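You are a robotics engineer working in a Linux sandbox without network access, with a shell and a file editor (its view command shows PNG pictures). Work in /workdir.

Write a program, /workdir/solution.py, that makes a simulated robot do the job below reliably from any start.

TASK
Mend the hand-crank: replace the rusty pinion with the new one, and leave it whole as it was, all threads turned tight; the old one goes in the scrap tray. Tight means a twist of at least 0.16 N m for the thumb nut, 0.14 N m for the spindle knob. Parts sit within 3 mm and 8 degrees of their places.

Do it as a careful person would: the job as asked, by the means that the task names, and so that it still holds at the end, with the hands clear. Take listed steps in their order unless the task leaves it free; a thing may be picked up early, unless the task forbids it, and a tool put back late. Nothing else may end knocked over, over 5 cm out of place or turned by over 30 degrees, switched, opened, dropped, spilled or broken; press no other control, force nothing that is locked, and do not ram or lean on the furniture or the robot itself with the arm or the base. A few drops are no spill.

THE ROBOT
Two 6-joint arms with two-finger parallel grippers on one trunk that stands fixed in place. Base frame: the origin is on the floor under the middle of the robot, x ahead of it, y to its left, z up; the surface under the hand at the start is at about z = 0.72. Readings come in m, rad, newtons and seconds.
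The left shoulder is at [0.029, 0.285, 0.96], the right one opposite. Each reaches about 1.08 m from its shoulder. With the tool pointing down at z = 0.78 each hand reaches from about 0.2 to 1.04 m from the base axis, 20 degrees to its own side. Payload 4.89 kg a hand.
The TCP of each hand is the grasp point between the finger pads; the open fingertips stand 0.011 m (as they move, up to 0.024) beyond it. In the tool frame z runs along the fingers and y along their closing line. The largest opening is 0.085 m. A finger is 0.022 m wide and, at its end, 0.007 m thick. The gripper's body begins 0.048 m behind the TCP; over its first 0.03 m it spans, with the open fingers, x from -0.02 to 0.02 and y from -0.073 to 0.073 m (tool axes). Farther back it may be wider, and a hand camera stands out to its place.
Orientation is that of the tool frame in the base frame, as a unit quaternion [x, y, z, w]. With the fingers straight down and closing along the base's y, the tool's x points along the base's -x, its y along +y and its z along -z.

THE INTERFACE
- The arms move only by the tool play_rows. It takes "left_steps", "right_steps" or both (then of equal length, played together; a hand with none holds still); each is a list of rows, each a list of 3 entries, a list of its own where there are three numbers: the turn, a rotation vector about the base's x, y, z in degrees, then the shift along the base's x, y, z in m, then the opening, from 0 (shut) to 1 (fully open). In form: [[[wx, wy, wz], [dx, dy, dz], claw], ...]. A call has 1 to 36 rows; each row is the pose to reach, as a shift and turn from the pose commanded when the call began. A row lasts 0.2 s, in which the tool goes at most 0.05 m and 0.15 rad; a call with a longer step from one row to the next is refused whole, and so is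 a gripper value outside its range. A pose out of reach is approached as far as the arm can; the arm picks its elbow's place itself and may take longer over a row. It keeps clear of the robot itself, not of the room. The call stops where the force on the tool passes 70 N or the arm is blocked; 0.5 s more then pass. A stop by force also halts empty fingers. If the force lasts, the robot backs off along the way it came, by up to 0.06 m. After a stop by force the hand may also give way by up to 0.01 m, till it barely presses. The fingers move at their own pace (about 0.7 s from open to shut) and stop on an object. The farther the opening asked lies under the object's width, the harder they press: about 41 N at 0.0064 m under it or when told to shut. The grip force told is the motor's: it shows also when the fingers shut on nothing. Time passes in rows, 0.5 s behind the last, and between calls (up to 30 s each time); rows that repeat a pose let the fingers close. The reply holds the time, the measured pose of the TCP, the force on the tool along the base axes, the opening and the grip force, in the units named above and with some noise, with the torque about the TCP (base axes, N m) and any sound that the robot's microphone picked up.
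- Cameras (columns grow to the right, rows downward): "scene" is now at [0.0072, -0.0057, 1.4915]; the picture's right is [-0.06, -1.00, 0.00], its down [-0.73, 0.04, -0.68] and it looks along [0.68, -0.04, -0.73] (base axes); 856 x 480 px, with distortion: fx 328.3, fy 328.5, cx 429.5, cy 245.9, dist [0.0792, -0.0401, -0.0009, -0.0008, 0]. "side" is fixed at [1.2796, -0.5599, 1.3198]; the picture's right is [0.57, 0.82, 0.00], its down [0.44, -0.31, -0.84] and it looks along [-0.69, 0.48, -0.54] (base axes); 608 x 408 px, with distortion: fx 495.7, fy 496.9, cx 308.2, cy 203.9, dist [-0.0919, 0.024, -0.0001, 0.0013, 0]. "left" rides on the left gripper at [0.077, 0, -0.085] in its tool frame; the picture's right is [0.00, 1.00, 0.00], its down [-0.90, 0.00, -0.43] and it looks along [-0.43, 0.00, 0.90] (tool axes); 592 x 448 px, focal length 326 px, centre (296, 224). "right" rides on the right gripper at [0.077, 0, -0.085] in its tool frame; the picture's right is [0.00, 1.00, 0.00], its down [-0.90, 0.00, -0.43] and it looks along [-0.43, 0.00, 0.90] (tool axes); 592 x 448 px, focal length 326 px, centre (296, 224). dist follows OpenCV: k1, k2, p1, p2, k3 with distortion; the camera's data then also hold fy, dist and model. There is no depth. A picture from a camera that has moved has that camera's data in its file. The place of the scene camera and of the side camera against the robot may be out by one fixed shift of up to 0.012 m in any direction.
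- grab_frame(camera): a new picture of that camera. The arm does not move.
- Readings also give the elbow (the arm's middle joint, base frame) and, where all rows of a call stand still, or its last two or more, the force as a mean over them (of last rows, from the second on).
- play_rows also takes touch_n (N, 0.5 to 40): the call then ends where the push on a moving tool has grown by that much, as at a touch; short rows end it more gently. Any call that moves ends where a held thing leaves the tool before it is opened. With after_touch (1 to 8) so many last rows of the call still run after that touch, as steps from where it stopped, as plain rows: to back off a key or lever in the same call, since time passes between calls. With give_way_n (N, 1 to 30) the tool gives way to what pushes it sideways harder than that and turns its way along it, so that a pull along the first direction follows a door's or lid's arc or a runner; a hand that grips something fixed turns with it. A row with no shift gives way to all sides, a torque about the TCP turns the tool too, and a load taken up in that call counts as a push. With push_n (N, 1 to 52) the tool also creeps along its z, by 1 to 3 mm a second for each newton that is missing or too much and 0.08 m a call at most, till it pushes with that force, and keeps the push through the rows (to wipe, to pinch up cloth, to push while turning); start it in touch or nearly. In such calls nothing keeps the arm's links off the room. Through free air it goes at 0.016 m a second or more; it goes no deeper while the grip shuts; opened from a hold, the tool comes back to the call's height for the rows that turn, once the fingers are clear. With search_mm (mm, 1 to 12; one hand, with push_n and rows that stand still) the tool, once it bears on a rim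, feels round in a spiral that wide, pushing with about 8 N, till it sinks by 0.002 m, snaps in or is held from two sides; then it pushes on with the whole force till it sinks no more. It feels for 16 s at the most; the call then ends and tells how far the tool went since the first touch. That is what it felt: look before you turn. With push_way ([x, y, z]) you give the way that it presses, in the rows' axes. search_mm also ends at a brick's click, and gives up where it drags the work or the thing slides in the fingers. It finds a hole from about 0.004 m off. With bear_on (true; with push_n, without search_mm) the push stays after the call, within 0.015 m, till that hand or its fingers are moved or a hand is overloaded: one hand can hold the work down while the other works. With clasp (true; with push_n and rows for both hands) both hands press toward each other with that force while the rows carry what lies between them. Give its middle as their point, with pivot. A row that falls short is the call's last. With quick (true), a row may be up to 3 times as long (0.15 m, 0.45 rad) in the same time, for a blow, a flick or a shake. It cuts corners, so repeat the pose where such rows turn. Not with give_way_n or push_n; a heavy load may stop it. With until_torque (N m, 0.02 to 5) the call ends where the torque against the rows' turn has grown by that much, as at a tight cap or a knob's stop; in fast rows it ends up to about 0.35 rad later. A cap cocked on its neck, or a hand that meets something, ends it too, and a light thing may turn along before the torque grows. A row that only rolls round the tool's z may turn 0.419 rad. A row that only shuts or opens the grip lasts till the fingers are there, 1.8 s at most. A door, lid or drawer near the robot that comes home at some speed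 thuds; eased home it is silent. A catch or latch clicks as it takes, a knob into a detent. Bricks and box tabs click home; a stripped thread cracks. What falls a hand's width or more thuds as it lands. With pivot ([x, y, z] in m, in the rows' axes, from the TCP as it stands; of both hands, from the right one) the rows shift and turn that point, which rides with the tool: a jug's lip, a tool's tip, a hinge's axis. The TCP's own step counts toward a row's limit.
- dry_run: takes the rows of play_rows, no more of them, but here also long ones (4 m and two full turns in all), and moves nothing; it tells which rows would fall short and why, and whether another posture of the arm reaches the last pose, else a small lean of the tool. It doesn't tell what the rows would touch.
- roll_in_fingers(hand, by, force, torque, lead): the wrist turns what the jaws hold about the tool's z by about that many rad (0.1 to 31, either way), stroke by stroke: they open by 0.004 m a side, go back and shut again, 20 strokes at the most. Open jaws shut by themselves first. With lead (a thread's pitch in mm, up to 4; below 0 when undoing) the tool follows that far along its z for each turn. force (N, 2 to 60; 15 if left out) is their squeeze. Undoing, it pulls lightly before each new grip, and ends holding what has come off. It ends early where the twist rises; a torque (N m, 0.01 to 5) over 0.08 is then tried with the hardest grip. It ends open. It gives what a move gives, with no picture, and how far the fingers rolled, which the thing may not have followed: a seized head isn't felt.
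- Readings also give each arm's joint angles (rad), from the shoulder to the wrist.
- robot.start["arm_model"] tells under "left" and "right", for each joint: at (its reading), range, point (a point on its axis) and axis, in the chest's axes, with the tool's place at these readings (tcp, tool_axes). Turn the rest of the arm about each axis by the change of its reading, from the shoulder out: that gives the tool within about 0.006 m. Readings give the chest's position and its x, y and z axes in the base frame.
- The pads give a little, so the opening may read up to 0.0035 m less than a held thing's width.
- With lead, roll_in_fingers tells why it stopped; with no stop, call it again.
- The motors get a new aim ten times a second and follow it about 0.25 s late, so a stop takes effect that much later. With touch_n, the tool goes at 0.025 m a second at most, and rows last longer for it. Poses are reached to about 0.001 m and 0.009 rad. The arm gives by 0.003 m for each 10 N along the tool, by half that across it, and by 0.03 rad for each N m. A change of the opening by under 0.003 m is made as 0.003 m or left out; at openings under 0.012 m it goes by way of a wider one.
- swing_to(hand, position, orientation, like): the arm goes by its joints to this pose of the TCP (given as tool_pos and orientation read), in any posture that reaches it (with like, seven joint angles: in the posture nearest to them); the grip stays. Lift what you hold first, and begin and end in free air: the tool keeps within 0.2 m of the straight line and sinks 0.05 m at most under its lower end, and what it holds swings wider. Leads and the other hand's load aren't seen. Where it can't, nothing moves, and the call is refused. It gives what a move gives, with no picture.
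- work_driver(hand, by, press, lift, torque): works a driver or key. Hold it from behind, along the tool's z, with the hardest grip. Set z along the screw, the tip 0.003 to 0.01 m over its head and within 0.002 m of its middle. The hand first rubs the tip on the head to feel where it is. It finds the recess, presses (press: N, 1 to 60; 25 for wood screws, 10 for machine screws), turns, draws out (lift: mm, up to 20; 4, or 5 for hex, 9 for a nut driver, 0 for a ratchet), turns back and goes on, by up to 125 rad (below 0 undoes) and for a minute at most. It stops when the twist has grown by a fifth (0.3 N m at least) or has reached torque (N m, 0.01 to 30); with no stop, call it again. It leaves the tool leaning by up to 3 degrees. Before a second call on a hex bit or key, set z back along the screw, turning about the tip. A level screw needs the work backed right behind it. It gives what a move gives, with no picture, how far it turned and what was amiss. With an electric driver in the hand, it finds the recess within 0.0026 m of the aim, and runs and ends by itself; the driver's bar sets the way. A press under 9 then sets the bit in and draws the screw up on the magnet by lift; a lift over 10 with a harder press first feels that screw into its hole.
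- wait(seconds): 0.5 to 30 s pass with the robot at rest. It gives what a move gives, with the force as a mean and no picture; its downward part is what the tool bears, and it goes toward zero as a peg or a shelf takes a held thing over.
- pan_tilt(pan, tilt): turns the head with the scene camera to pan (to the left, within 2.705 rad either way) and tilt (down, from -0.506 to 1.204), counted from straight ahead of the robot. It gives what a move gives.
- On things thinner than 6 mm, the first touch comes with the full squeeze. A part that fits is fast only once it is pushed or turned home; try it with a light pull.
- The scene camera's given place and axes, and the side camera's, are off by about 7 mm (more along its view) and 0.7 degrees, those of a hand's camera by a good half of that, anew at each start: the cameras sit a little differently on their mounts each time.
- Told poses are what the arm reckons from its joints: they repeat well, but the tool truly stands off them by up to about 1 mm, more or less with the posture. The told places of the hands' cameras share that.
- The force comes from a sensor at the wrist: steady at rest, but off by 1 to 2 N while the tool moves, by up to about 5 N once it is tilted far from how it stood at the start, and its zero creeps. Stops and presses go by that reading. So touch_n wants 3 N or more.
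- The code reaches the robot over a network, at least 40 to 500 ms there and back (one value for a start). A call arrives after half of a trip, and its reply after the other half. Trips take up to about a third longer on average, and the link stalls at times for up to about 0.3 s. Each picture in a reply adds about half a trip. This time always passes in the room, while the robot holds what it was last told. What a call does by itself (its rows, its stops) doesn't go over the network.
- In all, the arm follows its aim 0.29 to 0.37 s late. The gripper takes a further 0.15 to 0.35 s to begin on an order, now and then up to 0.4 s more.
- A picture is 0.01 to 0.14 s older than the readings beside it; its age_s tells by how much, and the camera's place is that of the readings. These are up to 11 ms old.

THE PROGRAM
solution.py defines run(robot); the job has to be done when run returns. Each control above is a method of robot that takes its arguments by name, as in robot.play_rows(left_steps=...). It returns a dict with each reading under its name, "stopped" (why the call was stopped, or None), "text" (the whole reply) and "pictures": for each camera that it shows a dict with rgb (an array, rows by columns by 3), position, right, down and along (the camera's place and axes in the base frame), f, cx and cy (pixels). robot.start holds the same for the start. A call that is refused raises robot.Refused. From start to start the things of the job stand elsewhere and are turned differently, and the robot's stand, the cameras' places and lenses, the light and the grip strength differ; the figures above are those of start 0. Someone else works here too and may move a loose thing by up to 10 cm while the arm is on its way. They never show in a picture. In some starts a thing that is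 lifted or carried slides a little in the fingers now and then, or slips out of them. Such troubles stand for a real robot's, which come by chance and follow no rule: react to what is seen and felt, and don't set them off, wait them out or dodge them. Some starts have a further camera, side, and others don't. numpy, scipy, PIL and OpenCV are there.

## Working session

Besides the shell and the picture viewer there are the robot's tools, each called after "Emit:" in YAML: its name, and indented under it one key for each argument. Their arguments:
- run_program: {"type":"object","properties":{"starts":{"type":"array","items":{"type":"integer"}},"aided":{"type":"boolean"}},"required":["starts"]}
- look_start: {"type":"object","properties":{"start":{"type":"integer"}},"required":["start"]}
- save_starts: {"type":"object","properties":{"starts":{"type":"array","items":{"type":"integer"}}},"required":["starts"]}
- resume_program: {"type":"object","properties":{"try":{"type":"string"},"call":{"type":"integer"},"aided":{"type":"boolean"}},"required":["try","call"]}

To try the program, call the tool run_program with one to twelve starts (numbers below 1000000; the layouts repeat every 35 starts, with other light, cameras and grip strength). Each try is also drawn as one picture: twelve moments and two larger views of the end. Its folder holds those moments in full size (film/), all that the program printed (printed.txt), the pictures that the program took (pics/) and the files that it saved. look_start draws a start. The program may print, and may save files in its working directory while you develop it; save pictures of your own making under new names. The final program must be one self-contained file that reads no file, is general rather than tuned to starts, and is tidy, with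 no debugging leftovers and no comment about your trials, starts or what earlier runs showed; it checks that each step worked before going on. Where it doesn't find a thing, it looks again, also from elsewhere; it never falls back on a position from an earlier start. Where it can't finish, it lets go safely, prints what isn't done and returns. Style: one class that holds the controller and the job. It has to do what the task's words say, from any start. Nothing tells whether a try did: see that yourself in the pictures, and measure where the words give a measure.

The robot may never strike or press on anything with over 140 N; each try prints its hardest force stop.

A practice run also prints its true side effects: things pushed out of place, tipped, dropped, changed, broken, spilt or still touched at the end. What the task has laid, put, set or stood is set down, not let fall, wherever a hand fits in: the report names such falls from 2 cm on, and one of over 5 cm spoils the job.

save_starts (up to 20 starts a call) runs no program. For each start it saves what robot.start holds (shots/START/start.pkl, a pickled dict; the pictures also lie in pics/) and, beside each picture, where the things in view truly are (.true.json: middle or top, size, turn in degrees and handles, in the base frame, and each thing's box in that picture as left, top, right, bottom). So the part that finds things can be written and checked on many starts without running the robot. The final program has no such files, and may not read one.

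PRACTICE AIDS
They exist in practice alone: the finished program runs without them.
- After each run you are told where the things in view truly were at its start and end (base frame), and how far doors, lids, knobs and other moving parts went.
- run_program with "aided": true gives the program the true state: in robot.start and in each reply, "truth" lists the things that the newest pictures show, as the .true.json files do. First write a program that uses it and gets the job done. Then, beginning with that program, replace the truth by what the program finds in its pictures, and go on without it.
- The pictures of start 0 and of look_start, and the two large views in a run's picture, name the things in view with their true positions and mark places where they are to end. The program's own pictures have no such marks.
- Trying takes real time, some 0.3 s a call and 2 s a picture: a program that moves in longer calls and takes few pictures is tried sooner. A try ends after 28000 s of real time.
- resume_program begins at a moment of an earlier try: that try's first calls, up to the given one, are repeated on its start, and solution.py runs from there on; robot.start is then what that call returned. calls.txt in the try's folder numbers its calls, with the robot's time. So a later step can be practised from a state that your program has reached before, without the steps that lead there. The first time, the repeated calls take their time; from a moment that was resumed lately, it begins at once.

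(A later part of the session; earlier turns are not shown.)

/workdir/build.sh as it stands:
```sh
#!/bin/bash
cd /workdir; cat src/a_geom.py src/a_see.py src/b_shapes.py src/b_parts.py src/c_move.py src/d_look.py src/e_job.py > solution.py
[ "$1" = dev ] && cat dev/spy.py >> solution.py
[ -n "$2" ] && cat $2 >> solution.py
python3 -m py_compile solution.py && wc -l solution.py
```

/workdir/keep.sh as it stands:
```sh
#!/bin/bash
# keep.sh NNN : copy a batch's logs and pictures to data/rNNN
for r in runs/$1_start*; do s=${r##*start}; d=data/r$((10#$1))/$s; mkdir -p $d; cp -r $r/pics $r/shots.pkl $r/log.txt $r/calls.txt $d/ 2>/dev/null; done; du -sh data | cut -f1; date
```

View /workdir/runs/027_start107/film.png

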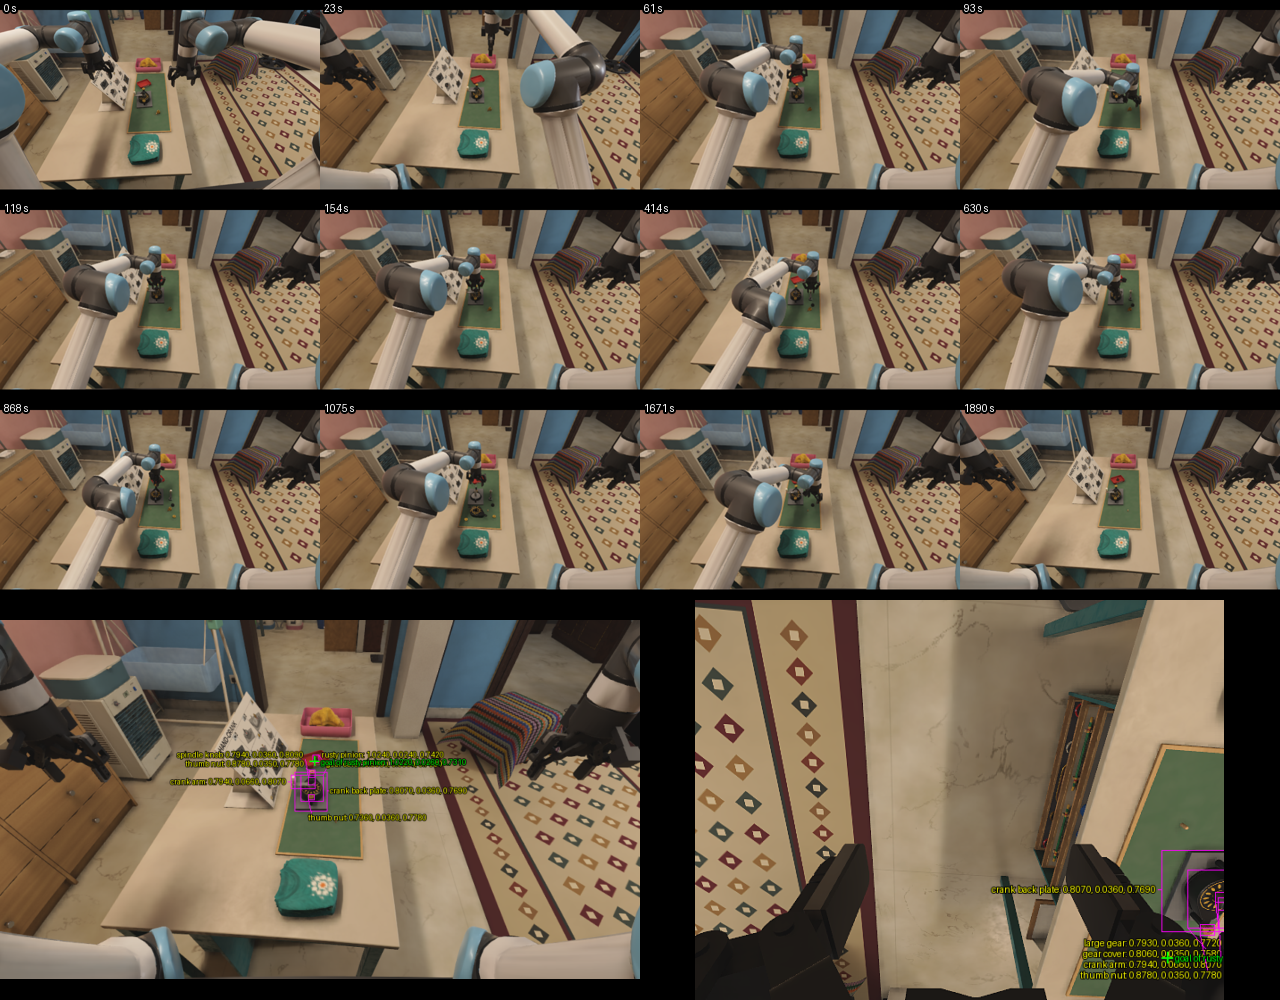

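```bash
cd /workdir && grep -h "roll<tighten" data/r27/*/log.txt | grep -i "torque" | sed -E 's/.*g[0-9.]+\/[0-9]+ //' | cut -c1-200 | sed -E 's/[0-9]+\.[0-9]+ rad/X rad/g' | sort | uniq -c | sort -rn | head -8; grep -A3 "WAY" data/r29/75/log.txt | grep -c . ; grep "WAY\|inspect COVER\|LOST cover" data/r29/75/log.txt | cut -c1-130 | sed -n 7,22p
```

```text
      4 fingers rolled: 4.206 / strokes: 4 / stopped: the twist at the wrist rose to the torque asked for
      3 fingers rolled: 5.061 / strokes: 4 / stopped: the twist at the wrist rose to the torque asked for
      3 fingers rolled: 3.526 / strokes: 4 / stopped: the twist at the wrist rose to the torque asked for
      2 fingers rolled: 5.463 / strokes: 4 / stopped: the twist at the wrist rose to the torque asked for
      2 fingers rolled: 4.608 / strokes: 4 / stopped: the twist at the wrist rose to the torque asked for
      2 fingers rolled: 4.154 / strokes: 4 / stopped: the twist at the wrist rose to the torque asked for
      1 fingers rolled: 5.114 / strokes: 4 / stopped: the twist at the wrist rose to the torque asked for
      1 fingers rolled: 4.59 / strokes: 4 / stopped: the twist at the wrist rose to the torque asked for
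14
  WAY (551.5 153.5 727.1 y-25.0 t0.2) ear -52 [-28.  -7.   0.] [-22. -18.   0.]
   PIC 39 overview LOST cover [0.621, 0.11, 0.741] tilt0
   PIC 40 look_round LOST cover [0.621, 0.11, 0.741] tilt0
   PIC 41 look_round LOST cover [0.621, 0.11, 0.741] tilt0
   PIC 42 look_round LOST cover [0.621, 0.11, 0.741] tilt0
    locate inspect COVER (601.9 131.8 752.3 y179.1 t7.8) q=0.19 2.6s
    locate inspect COVER (601.6 114.7 761.7 y-134.3 t168.3) q=0.39 1.7s
    locate inspect COVER (487.7 161.8 711.8 y-75.1 t87.1) q=0.41 2.9s
    locate inspect COVER (599.6 113.8 736.8 y17.5 t27.3) q=0.28 26.4s
   PIC 43 look_round LOST cover [0.621, 0.11, 0.741] tilt0
   PIC 44 look_round LOST cover [0.621, 0.11, 0.741] tilt0
   PIC 45 look_round LOST cover [0.621, 0.11, 0.741] tilt0
    locate inspect COVER (608.8 115.8 726.9 y-24.6 t0.1) q=0.88 2.6s
  WAY (608.8 115.8 726.9 y-24.6 t0.1) ear -58 [-42. -14.   0.] [-32. -30.   0.]
   PIC 50 overview LOST cover [0.58, 0.098, 0.741] tilt0
   PIC 51 look_round LOST cover [0.58, 0.098, 0.741] tilt0
```

```bash
cd /workdir && rm -rf src_r30; cp -r src src_r30; ./build.sh dev; python3 -c "import solution"; grep -c "_odd" solution.py; awk 'length>120{print FILENAME":"FNR": "length}' src/*.py
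```

```text
1687 solution.py
0
```

Emit:
run_program:
  starts: [112,113,114,115,116,117,118,119,120,121,122,123]
  aided: false

```text
start 112: the program ran to its end; ended at 1772 s after 437 calls; force stops 0; side effects: none; picture: runs/030_start112/film.png
truly, at the start (base frame, m): crank back plate middle [0.733, -0.099, 0.769], turned 19.0 degrees; large gear middle [0.72, -0.103, 0.772], turned 19.0 degrees; new pinion middle [0.591, -0.238, 0.738], turned -136.0 degrees; gear cover middle [0.733, -0.099, 0.758], turned 19.0 degrees; crank arm middle [0.711, -0.075, 0.807], turned 19.0 degrees; thumb nut middle [0.666, -0.122, 0.778], turned 19.0 degrees; thumb nut middle [0.8, -0.076, 0.778], turned 19.0 degrees; spindle knob middle [0.72, -0.103, 0.809], turned 19.0 degrees; scrap tray top [0.975, -0.2, 0.731], turned -1.0 degrees; crank leaflet middle [0.768, 0.151, 0.853], turned -4.0 degrees
truly, at the end (base frame, m): crank back plate middle [0.732, -0.099, 0.769], turned 19.0 degrees; large gear middle [0.72, -0.104, 0.772], turned 19.0 degrees; new pinion middle [0.766, -0.088, 0.754], turned -115.0 degrees; gear cover middle [0.732, -0.099, 0.758], turned 19.0 degrees; crank arm middle [0.711, -0.075, 0.807], turned 16.0 degrees; thumb nut middle [0.665, -0.123, 0.778], turned -34.0 degrees; thumb nut middle [0.8, -0.076, 0.778], turned -69.0 degrees; spindle knob middle [0.72, -0.104, 0.809], turned -11.0 degrees; rusty pinion middle [0.976, -0.198, 0.742], turned 31.0 degrees; scrap tray top [0.975, -0.2, 0.731], turned -1.0 degrees
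cpu 44 wall 17:02:45+4989 []

start 113: the program ran to its end; ended at 1991 s after 519 calls; force stops 0; side effects: none; picture: runs/030_start113/film.png
truly, at the start (base frame, m): crank back plate middle [0.761, -0.063, 0.769], turned -1.0 degrees; large gear middle [0.748, -0.063, 0.772], turned -1.0 degrees; new pinion middle [0.656, -0.156, 0.738], turned -179.0 degrees; gear cover middle [0.761, -0.063, 0.758], turned -1.0 degrees; crank arm middle [0.748, -0.033, 0.807], turned -1.0 degrees; thumb nut middle [0.69, -0.062, 0.778], turned -1.0 degrees; thumb nut middle [0.832, -0.064, 0.778], turned -1.0 degrees; spindle knob middle [0.748, -0.063, 0.809], turned -1.0 degrees; scrap tray top [0.983, -0.124, 0.731], turned -2.0 degrees; crank leaflet middle [0.899, 0.24, 0.853], turned -6.0 degrees; teal pile middle [0.319, -0.014, 0.77], turned -2.0 degrees; green felt board middle [0.785, -0.056, 0.73], turned -2.0 degrees; folded baby t-shirt middle [0.321, -0.007, 0.75], turned -1.0 degrees
truly, at the end (base frame, m): crank back plate middle [0.761, -0.064, 0.769], turned -1.0 degrees; large gear middle [0.748, -0.064, 0.772], turned -1.0 degrees; new pinion middle [0.796, -0.065, 0.754], turned 163.0 degrees; gear cover middle [0.761, -0.064, 0.758], turned -1.0 degrees; crank arm middle [0.749, -0.034, 0.807], turned -2.0 degrees; thumb nut middle [0.69, -0.063, 0.778], turned 38.0 degrees; thumb nut middle [0.832, -0.065, 0.778], turned -87.0 degrees; spindle knob middle [0.748, -0.064, 0.809], turned -33.0 degrees; rusty pinion middle [0.986, -0.123, 0.742], turned 37.0 degrees; scrap tray top [0.983, -0.125, 0.731], turned -2.0 degrees
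cpu 53 wall 17:02:02+5404 ['t1086 cover has slid in the fingers', 't1196 front nut has slipped out of the fingers']

start 114: the program ran to its end; ended at 1824 s after 444 calls; force stops 0; side effects: none; picture: runs/030_start114/film.png
truly, at the start (base frame, m): crank back plate middle [0.805, -0.072, 0.769], turned -26.0 degrees; large gear middle [0.794, -0.066, 0.772], turned -26.0 degrees; new pinion middle [0.639, -0.077, 0.738], turned -140.0 degrees; gear cover middle [0.805, -0.072, 0.758], turned -26.0 degrees; crank arm middle [0.807, -0.039, 0.807], turned -26.0 degrees; thumb nut middle [0.741, -0.041, 0.778], turned -26.0 degrees; thumb nut middle [0.87, -0.103, 0.778], turned -26.0 degrees; spindle knob middle [0.794, -0.066, 0.809], turned -26.0 degrees; scrap tray top [0.985, -0.114, 0.731], turned -2.0 degrees; crank leaflet middle [0.858, 0.239, 0.853], turned -6.0 degrees; teal pile middle [0.32, -0.006, 0.77], turned -2.0 degrees; folded baby t-shirt middle [0.322, 0.001, 0.75], turned -2.0 degrees
truly, at the end (base frame, m): crank back plate middle [0.805, -0.073, 0.769], turned -26.0 degrees; large gear middle [0.793, -0.067, 0.772], turned -26.0 degrees; new pinion middle [0.837, -0.088, 0.754], turned 169.0 degrees; gear cover middle [0.805, -0.072, 0.758], turned -25.0 degrees; crank arm middle [0.806, -0.04, 0.807], turned -27.0 degrees; thumb nut middle [0.741, -0.042, 0.778], turned 164.0 degrees; thumb nut middle [0.869, -0.103, 0.778], turned 78.0 degrees; spindle knob middle [0.793, -0.067, 0.809], turned 46.0 degrees; rusty pinion middle [0.987, -0.112, 0.742], turned 41.0 degrees; scrap tray top [0.985, -0.114, 0.731], turned -2.0 degrees
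cpu 44 wall 17:03:29+5026 []

start 115: the program ran to its end; ended at 1851 s after 456 calls; force stops 0; side effects: none; picture: runs/030_start115/film.png
truly, at the start (base frame, m): crank back plate middle [0.852, 0.181, 0.769], turned -23.0 degrees; large gear middle [0.84, 0.186, 0.772], turned -23.0 degrees; new pinion middle [0.699, 0.068, 0.738], turned 146.0 degrees; gear cover middle [0.852, 0.181, 0.758], turned -23.0 degrees; crank arm middle [0.852, 0.214, 0.807], turned -23.0 degrees; thumb nut middle [0.786, 0.209, 0.778], turned -23.0 degrees; thumb nut middle [0.917, 0.154, 0.778], turned -23.0 degrees; spindle knob middle [0.84, 0.186, 0.809], turned -23.0 degrees; scrap tray top [1.062, 0.109, 0.731], turned 5.0 degrees; crank leaflet middle [0.78, 0.423, 0.853], turned 9.0 degrees; teal pile middle [0.387, 0.124, 0.77], turned 6.0 degrees; folded baby t-shirt middle [0.389, 0.131, 0.75], turned 6.0 degrees; folded baby t-shirt middle [0.387, 0.126, 0.73], turned 5.0 degrees
truly, at the end (base frame, m): crank back plate middle [0.851, 0.181, 0.769], turned -23.0 degrees; large gear middle [0.838, 0.186, 0.772], turned -22.0 degrees; new pinion middle [0.883, 0.168, 0.754], turned 142.0 degrees; gear cover middle [0.85, 0.181, 0.758], turned -23.0 degrees; crank arm middle [0.85, 0.214, 0.807], turned -24.0 degrees; thumb nut middle [0.785, 0.209, 0.778], turned -48.0 degrees; thumb nut middle [0.916, 0.153, 0.778], turned -44.0 degrees; spindle knob middle [0.839, 0.186, 0.809], turned 28.0 degrees; rusty pinion middle [1.068, 0.107, 0.742], turned 105.0 degrees; scrap tray top [1.062, 0.109, 0.731], turned 5.0 degrees
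cpu 45 wall 17:02:01+5185 []

start 116: the program ran to its end; ended at 1741 s after 442 calls; force stops 0; side effects: none; picture: runs/030_start116/film.png
truly, at the start (base frame, m): crank back plate middle [0.763, 0.05, 0.769], turned -41.0 degrees; large gear middle [0.753, 0.058, 0.772], turned -41.0 degrees; new pinion middle [0.638, 0.21, 0.738], turned 135.0 degrees; gear cover middle [0.763, 0.05, 0.758], turned -41.0 degrees; crank arm middle [0.773, 0.081, 0.807], turned -41.0 degrees; thumb nut middle [0.709, 0.096, 0.778], turned -41.0 degrees; thumb nut middle [0.816, 0.003, 0.778], turned -41.0 degrees; spindle knob middle [0.753, 0.058, 0.809], turned -41.0 degrees; scrap tray top [0.726, -0.19, 0.731], turned -89.0 degrees; scrap tray middle [0.726, -0.19, 0.738], turned -89.0 degrees; green felt board middle [0.784, 0.01, 0.73], turned -89.0 degrees; teal pile middle [0.801, 0.479, 0.77], turned -89.0 degrees; folded baby t-shirt middle [0.808, 0.477, 0.75], turned -89.0 degrees; yellow baby t-shirt middle [0.819, -0.465, 0.756], its own corners (two of the hem, then the upper outer ends) [[0.786, -0.485, 0.731], [0.77, -0.421, 0.726], [0.777, -0.405, 0.725], [0.885, -0.514, 0.725]], the middle of its top edge [0.807, -0.429, 0.758], 21% lying open; pink washing basket middle [0.814, -0.459, 0.75], turned -89.0 degrees; folded baby t-shirt middle [0.803, 0.479, 0.73], turned -90.0 degrees
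truly, at the end (base frame, m): crank back plate middle [0.762, 0.05, 0.769], turned -41.0 degrees; large gear middle [0.753, 0.059, 0.772], turned -41.0 degrees; new pinion middle [0.789, 0.027, 0.754], turned 61.0 degrees; gear cover middle [0.763, 0.051, 0.758], turned -41.0 degrees; crank arm middle [0.773, 0.082, 0.807], turned -42.0 degrees; thumb nut middle [0.709, 0.097, 0.778], turned 85.0 degrees; thumb nut middle [0.816, 0.004, 0.778], turned 116.0 degrees; spindle knob middle [0.753, 0.059, 0.809], turned -56.0 degrees; rusty pinion middle [0.726, -0.19, 0.742], turned 30.0 degrees; scrap tray top [0.726, -0.19, 0.731], turned -89.0 degrees
cpu 45 wall 17:02:02+4816 []

start 117: the program ran to its end; ended at 1907 s after 475 calls; force stops 0; side effects: none; picture: runs/030_start117/film.png
truly, at the start (base frame, m): crank back plate middle [0.847, 0.067, 0.769], turned 9.0 degrees; large gear middle [0.834, 0.065, 0.772], turned 9.0 degrees; new pinion middle [0.664, -0.096, 0.738], turned -96.0 degrees; gear cover middle [0.847, 0.067, 0.758], turned 9.0 degrees; crank arm middle [0.829, 0.095, 0.807], turned 9.0 degrees; thumb nut middle [0.777, 0.056, 0.778], turned 9.0 degrees; thumb nut middle [0.917, 0.078, 0.778], turned 9.0 degrees; spindle knob middle [0.834, 0.065, 0.809], turned 9.0 degrees; scrap tray top [1.023, -0.024, 0.731], turned 0.0 degrees; crank leaflet middle [0.898, 0.326, 0.853], turned 2.0 degrees
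truly, at the end (base frame, m): crank back plate middle [0.83, 0.077, 0.769], turned 9.0 degrees; large gear middle [0.817, 0.075, 0.772], turned 9.0 degrees; new pinion middle [0.865, 0.083, 0.754], turned -37.0 degrees; gear cover middle [0.83, 0.077, 0.758], turned 8.0 degrees; crank arm middle [0.813, 0.105, 0.807], turned 7.0 degrees; thumb nut middle [0.76, 0.066, 0.778], turned 48.0 degrees; thumb nut middle [0.9, 0.088, 0.778], turned -106.0 degrees; spindle knob middle [0.817, 0.075, 0.809], turned -37.0 degrees; rusty pinion middle [1.015, -0.028, 0.742], turned 87.0 degrees; scrap tray top [1.023, -0.024, 0.731], turned 0.0 degrees
cpu 55 wall 17:03:29+5148 []

start 118: the program ran to its end; ended at 1878 s after 502 calls; force stops 0; side effects: none; picture: runs/030_start118/film.png
truly, at the start (base frame, m): crank back plate middle [0.708, 0.056, 0.769], turned -79.0 degrees; large gear middle [0.706, 0.069, 0.772], turned -79.0 degrees; new pinion middle [0.609, 0.214, 0.738], turned 13.0 degrees; gear cover middle [0.708, 0.056, 0.758], turned -79.0 degrees; crank arm middle [0.736, 0.075, 0.807], turned -79.0 degrees; thumb nut middle [0.695, 0.126, 0.778], turned -79.0 degrees; thumb nut middle [0.722, -0.013, 0.778], turned -79.0 degrees; spindle knob middle [0.706, 0.069, 0.809], turned -79.0 degrees; scrap tray top [0.696, -0.184, 0.731], turned -85.0 degrees; teal pile middle [0.723, 0.489, 0.77], turned -85.0 degrees; folded baby t-shirt middle [0.73, 0.488, 0.75], turned -85.0 degrees; folded baby t-shirt middle [0.725, 0.489, 0.73], turned -86.0 degrees; scrap tray middle [0.696, -0.184, 0.738], turned -85.0 degrees; green felt board middle [0.739, 0.02, 0.73], turned -85.0 degrees
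truly, at the end (base frame, m): crank back plate middle [0.708, 0.056, 0.769], turned -79.0 degrees; large gear middle [0.706, 0.069, 0.772], turned -79.0 degrees; new pinion middle [0.715, 0.021, 0.754], turned 85.0 degrees; gear cover middle [0.708, 0.056, 0.758], turned -79.0 degrees; crank arm middle [0.735, 0.074, 0.807], turned -81.0 degrees; thumb nut middle [0.695, 0.125, 0.778], turned -70.0 degrees; thumb nut middle [0.722, -0.014, 0.778], turned 84.0 degrees; spindle knob middle [0.706, 0.069, 0.809], turned -50.0 degrees; rusty pinion middle [0.698, -0.183, 0.742], turned -148.0 degrees; scrap tray top [0.695, -0.184, 0.731], turned -85.0 degrees; teal pile middle [0.723, 0.489, 0.77], turned -85.0 degrees
cpu 55 wall 17:03:26+5201 ['t1083 front nut has slipped out of the fingers', 't1352 rear nut is not where it was']

start 119: the program ran to its end; ended at 1733 s after 449 calls; force stops 0; side effects: none; picture: runs/030_start119/film.png
truly, at the start (base frame, m): crank back plate middle [0.738, -0.191, 0.769], turned 30.0 degrees; large gear middle [0.727, -0.198, 0.772], turned 30.0 degrees; new pinion middle [0.594, -0.239, 0.738], turned -6.0 degrees; gear cover middle [0.738, -0.191, 0.758], turned 30.0 degrees; crank arm middle [0.711, -0.172, 0.807], turned 30.0 degrees; thumb nut middle [0.676, -0.227, 0.778], turned 30.0 degrees; thumb nut middle [0.799, -0.156, 0.778], turned 30.0 degrees; spindle knob middle [0.727, -0.198, 0.809], turned 30.0 degrees; scrap tray top [0.923, -0.203, 0.731], turned 101.0 degrees; crank leaflet middle [0.795, 0.092, 0.853], turned -2.0 degrees; teal pile middle [0.332, -0.12, 0.77], turned -7.0 degrees; folded baby t-shirt middle [0.335, -0.113, 0.75], turned -6.0 degrees; folded baby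 t-shirt middle [0.333, -0.117, 0.73], turned -7.0 degrees
truly, at the end (base frame, m): crank back plate middle [0.738, -0.192, 0.769], turned 30.0 degrees; large gear middle [0.726, -0.199, 0.772], turned 28.0 degrees; new pinion middle [0.769, -0.174, 0.754], turned 18.0 degrees; gear cover middle [0.738, -0.192, 0.758], turned 30.0 degrees; crank arm middle [0.713, -0.172, 0.807], turned 27.0 degrees; thumb nut middle [0.676, -0.227, 0.778], turned -83.0 degrees; thumb nut middle [0.799, -0.156, 0.778], turned -22.0 degrees; spindle knob middle [0.727, -0.198, 0.809], turned -61.0 degrees; rusty pinion middle [0.923, -0.204, 0.742], turned 28.0 degrees; scrap tray top [0.923, -0.203, 0.731], turned 101.0 degrees
cpu 44 wall 17:02:02+4870 []

start 120: the program ran to its end; ended at 1947 s after 466 calls; force stops 0; side effects: none; picture: runs/030_start120/film.png
truly, at the start (base frame, m): crank back plate middle [0.795, 0.157, 0.769], turned 7.0 degrees; large gear middle [0.782, 0.155, 0.772], turned 7.0 degrees; new pinion middle [0.656, -0.006, 0.738], turned -80.0 degrees; gear cover middle [0.795, 0.157, 0.758], turned 7.0 degrees; crank arm middle [0.778, 0.185, 0.807], turned 7.0 degrees; thumb nut middle [0.724, 0.148, 0.778], turned 7.0 degrees; thumb nut middle [0.865, 0.166, 0.778], turned 7.0 degrees; spindle knob middle [0.782, 0.155, 0.809], turned 7.0 degrees; scrap tray top [0.969, 0.178, 0.731], turned 166.0 degrees; crank leaflet middle [0.885, 0.372, 0.853], turned 3.0 degrees; teal pile middle [0.391, 0.073, 0.77], turned 6.0 degrees; folded baby t-shirt middle [0.392, 0.08, 0.75], turned 7.0 degrees; folded baby t-shirt middle [0.391, 0.075, 0.73], turned 5.0 degrees
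truly, at the end (base frame, m): crank back plate middle [0.795, 0.157, 0.769], turned 7.0 degrees; large gear middle [0.782, 0.156, 0.772], turned 7.0 degrees; new pinion middle [0.83, 0.161, 0.754], turned -68.0 degrees; gear cover middle [0.794, 0.157, 0.758], turned 7.0 degrees; crank arm middle [0.779, 0.186, 0.807], turned 5.0 degrees; thumb nut middle [0.725, 0.148, 0.778], turned 21.0 degrees; thumb nut middle [0.866, 0.166, 0.778], turned -78.0 degrees; spindle knob middle [0.782, 0.155, 0.809], turned -48.0 degrees; rusty pinion middle [0.968, 0.178, 0.742], turned -28.0 degrees; scrap tray top [0.969, 0.178, 0.731], turned 166.0 degrees
cpu 45 wall 17:02:42+5577 []

start 121: the program ran to its end; ended at 1832 s after 474 calls; force stops 0; side effects: none; picture: runs/030_start121/film.png
truly, at the start (base frame, m): crank back plate middle [0.817, 0.105, 0.769], turned -76.0 degrees; large gear middle [0.814, 0.118, 0.772], turned -76.0 degrees; new pinion middle [0.7, 0.132, 0.738], turned -165.0 degrees; gear cover middle [0.817, 0.105, 0.758], turned -76.0 degrees; crank arm middle [0.843, 0.125, 0.807], turned -76.0 degrees; thumb nut middle [0.8, 0.174, 0.778], turned -76.0 degrees; thumb nut middle [0.834, 0.036, 0.778], turned -76.0 degrees; spindle knob middle [0.814, 0.118, 0.809], turned -76.0 degrees; scrap tray top [0.748, -0.144, 0.731], turned -85.0 degrees; teal pile middle [0.766, 0.53, 0.77], turned -84.0 degrees; scrap tray middle [0.748, -0.144, 0.738], turned -85.0 degrees; folded baby t-shirt middle [0.773, 0.528, 0.75], turned -84.0 degrees; folded baby t-shirt middle [0.769, 0.53, 0.73], turned -85.0 degrees; green felt board middle [0.789, 0.061, 0.73], turned -85.0 degrees; yellow baby t-shirt middle [0.864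, -0.409, 0.756], its own corners (two of the hem, then the upper outer ends) [[0.833, -0.432, 0.731], [0.811, -0.37, 0.726], [0.817, -0.353, 0.725], [0.934, -0.452, 0.725]], the middle of its top edge [0.849, -0.374, 0.758], 21% lying open; pink washing basket middle [0.858, -0.404, 0.75], turned -85.0 degrees
truly, at the end (base frame, m): crank back plate middle [0.816, 0.105, 0.769], turned -76.0 degrees; large gear middle [0.813, 0.118, 0.772], turned -76.0 degrees; new pinion middle [0.824, 0.071, 0.754], turned 118.0 degrees; gear cover middle [0.816, 0.105, 0.758], turned -76.0 degrees; crank arm middle [0.842, 0.124, 0.807], turned -78.0 degrees; thumb nut middle [0.799, 0.174, 0.778], turned 50.0 degrees; thumb nut middle [0.833, 0.036, 0.778], turned 83.0 degrees; spindle knob middle [0.813, 0.118, 0.809], turned -123.0 degrees; rusty pinion middle [0.748, -0.143, 0.742], turned -8.0 degrees; scrap tray top [0.748, -0.144, 0.731], turned -85.0 degrees
cpu 49 wall 17:03:29+4917 ['t1520 crank arm has slipped out of the fingers']

start 122: the program ran to its end; ended at 1926 s after 475 calls; force stops 0; side effects: none; picture: runs/030_start122/film.png
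truly, at the start (base frame, m): crank back plate middle [0.752, -0.055, 0.769], turned 40.0 degrees; large gear middle [0.742, -0.064, 0.772], turned 40.0 degrees; new pinion middle [0.598, -0.193, 0.736], turned -73.0 degrees; gear cover middle [0.752, -0.055, 0.758], turned 40.0 degrees; crank arm middle [0.723, -0.04, 0.807], turned 40.0 degrees; thumb nut middle [0.698, -0.101, 0.778], turned 40.0 degrees; thumb nut middle [0.806, -0.009, 0.778], turned 40.0 degrees; spindle knob middle [0.742, -0.063, 0.809], turned 40.0 degrees; scrap tray top [0.943, 0.047, 0.731], turned -165.0 degrees; crank leaflet middle [0.793, 0.241, 0.853], turned -6.0 degrees; teal pile middle [0.325, 0.0, 0.77], turned -2.0 degrees; folded baby t-shirt middle [0.328, 0.007, 0.75], turned -2.0 degrees; folded baby t-shirt middle [0.326, 0.002, 0.73], turned -3.0 degrees; green felt board middle [0.795, -0.043, 0.73], turned -1.0 degrees
truly, at the end (base frame, m): crank back plate middle [0.752, -0.055, 0.769], turned 40.0 degrees; large gear middle [0.742, -0.064, 0.772], turned 40.0 degrees; new pinion middle [0.779, -0.033, 0.754], turned -66.0 degrees; gear cover middle [0.752, -0.055, 0.758], turned 40.0 degrees; crank arm middle [0.723, -0.04, 0.807], turned 39.0 degrees; thumb nut middle [0.697, -0.101, 0.778], turned 105.0 degrees; thumb nut middle [0.806, -0.009, 0.778], turned 108.0 degrees; spindle knob middle [0.742, -0.063, 0.809], turned 115.0 degrees; rusty pinion middle [0.946, 0.049, 0.742], turned 132.0 degrees; scrap tray top [0.943, 0.047, 0.731], turned -165.0 degrees
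cpu 47 wall 17:02:46+5050 []

start 123: the program ran to its end; ended at 2014 s after 570 calls; force stops 0; side effects: none; picture: runs/030_start123/film.png
truly, at the start (base frame, m): crank back plate middle [0.708, -0.063, 0.769], turned 37.0 degrees; large gear middle [0.697, -0.071, 0.772], turned 37.0 degrees; new pinion middle [0.562, -0.115, 0.738], turned -1.0 degrees; gear cover middle [0.708, -0.063, 0.758], turned 37.0 degrees; crank arm middle [0.679, -0.047, 0.807], turned 37.0 degrees; thumb nut middle [0.651, -0.106, 0.778], turned 37.0 degrees; thumb nut middle [0.764, -0.02, 0.778], turned 37.0 degrees; spindle knob middle [0.697, -0.071, 0.809], turned 37.0 degrees; scrap tray top [0.907, -0.073, 0.731], turned 174.0 degrees; crank leaflet middle [0.824, 0.216, 0.853], turned 3.0 degrees; teal pile middle [0.294, -0.04, 0.77], turned 0.0 degrees; folded baby t-shirt middle [0.296, -0.033, 0.75], turned 0.0 degrees
truly, at the end (base frame, m): crank back plate middle [0.707, -0.063, 0.769], turned 37.0 degrees; large gear middle [0.697, -0.071, 0.772], turned 37.0 degrees; new pinion middle [0.736, -0.042, 0.754], turned 22.0 degrees; gear cover middle [0.708, -0.063, 0.758], turned 37.0 degrees; crank arm middle [0.68, -0.047, 0.807], turned 36.0 degrees; thumb nut middle [0.651, -0.106, 0.778], turned 111.0 degrees; thumb nut middle [0.764, -0.02, 0.778], turned -68.0 degrees; spindle knob middle [0.697, -0.071, 0.809], turned 64.0 degrees; rusty pinion middle [0.907, -0.073, 0.742], turned 37.0 degrees; scrap tray top [0.907, -0.073, 0.731], turned 174.0 degrees
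cpu 58 wall 17:02:44+5360 ['t1027 cover has slipped out of the fingers', 't1095 cover has slid in the fingers', 't1431 rear nut is not between the fingers']
```

```bash
cd /workdir && ./keep.sh 030; ./build.sh && python3 -c "import solution" && wc -l solution.py && grep -n -i -E "spy|pickle|open\(|truth|np\.load|imwrite|imread" solution.py; ls
```

```text
5.7G
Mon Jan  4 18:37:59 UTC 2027
1619 solution.py
1619 solution.py
__pycache__
build.sh
data
dev
dump.py
keep.sh
last.sh
log.txt
m0.png
m1.png
m2.png
m3.png
mont.py
pics
runs
shots
sl.sh
solution.py
sq.sh
src
src_r20
src_r22
src_r23
src_r24
src_r25
src_r26
src_r27
src_r28
src_r29
src_r30
start0
truth.py
```

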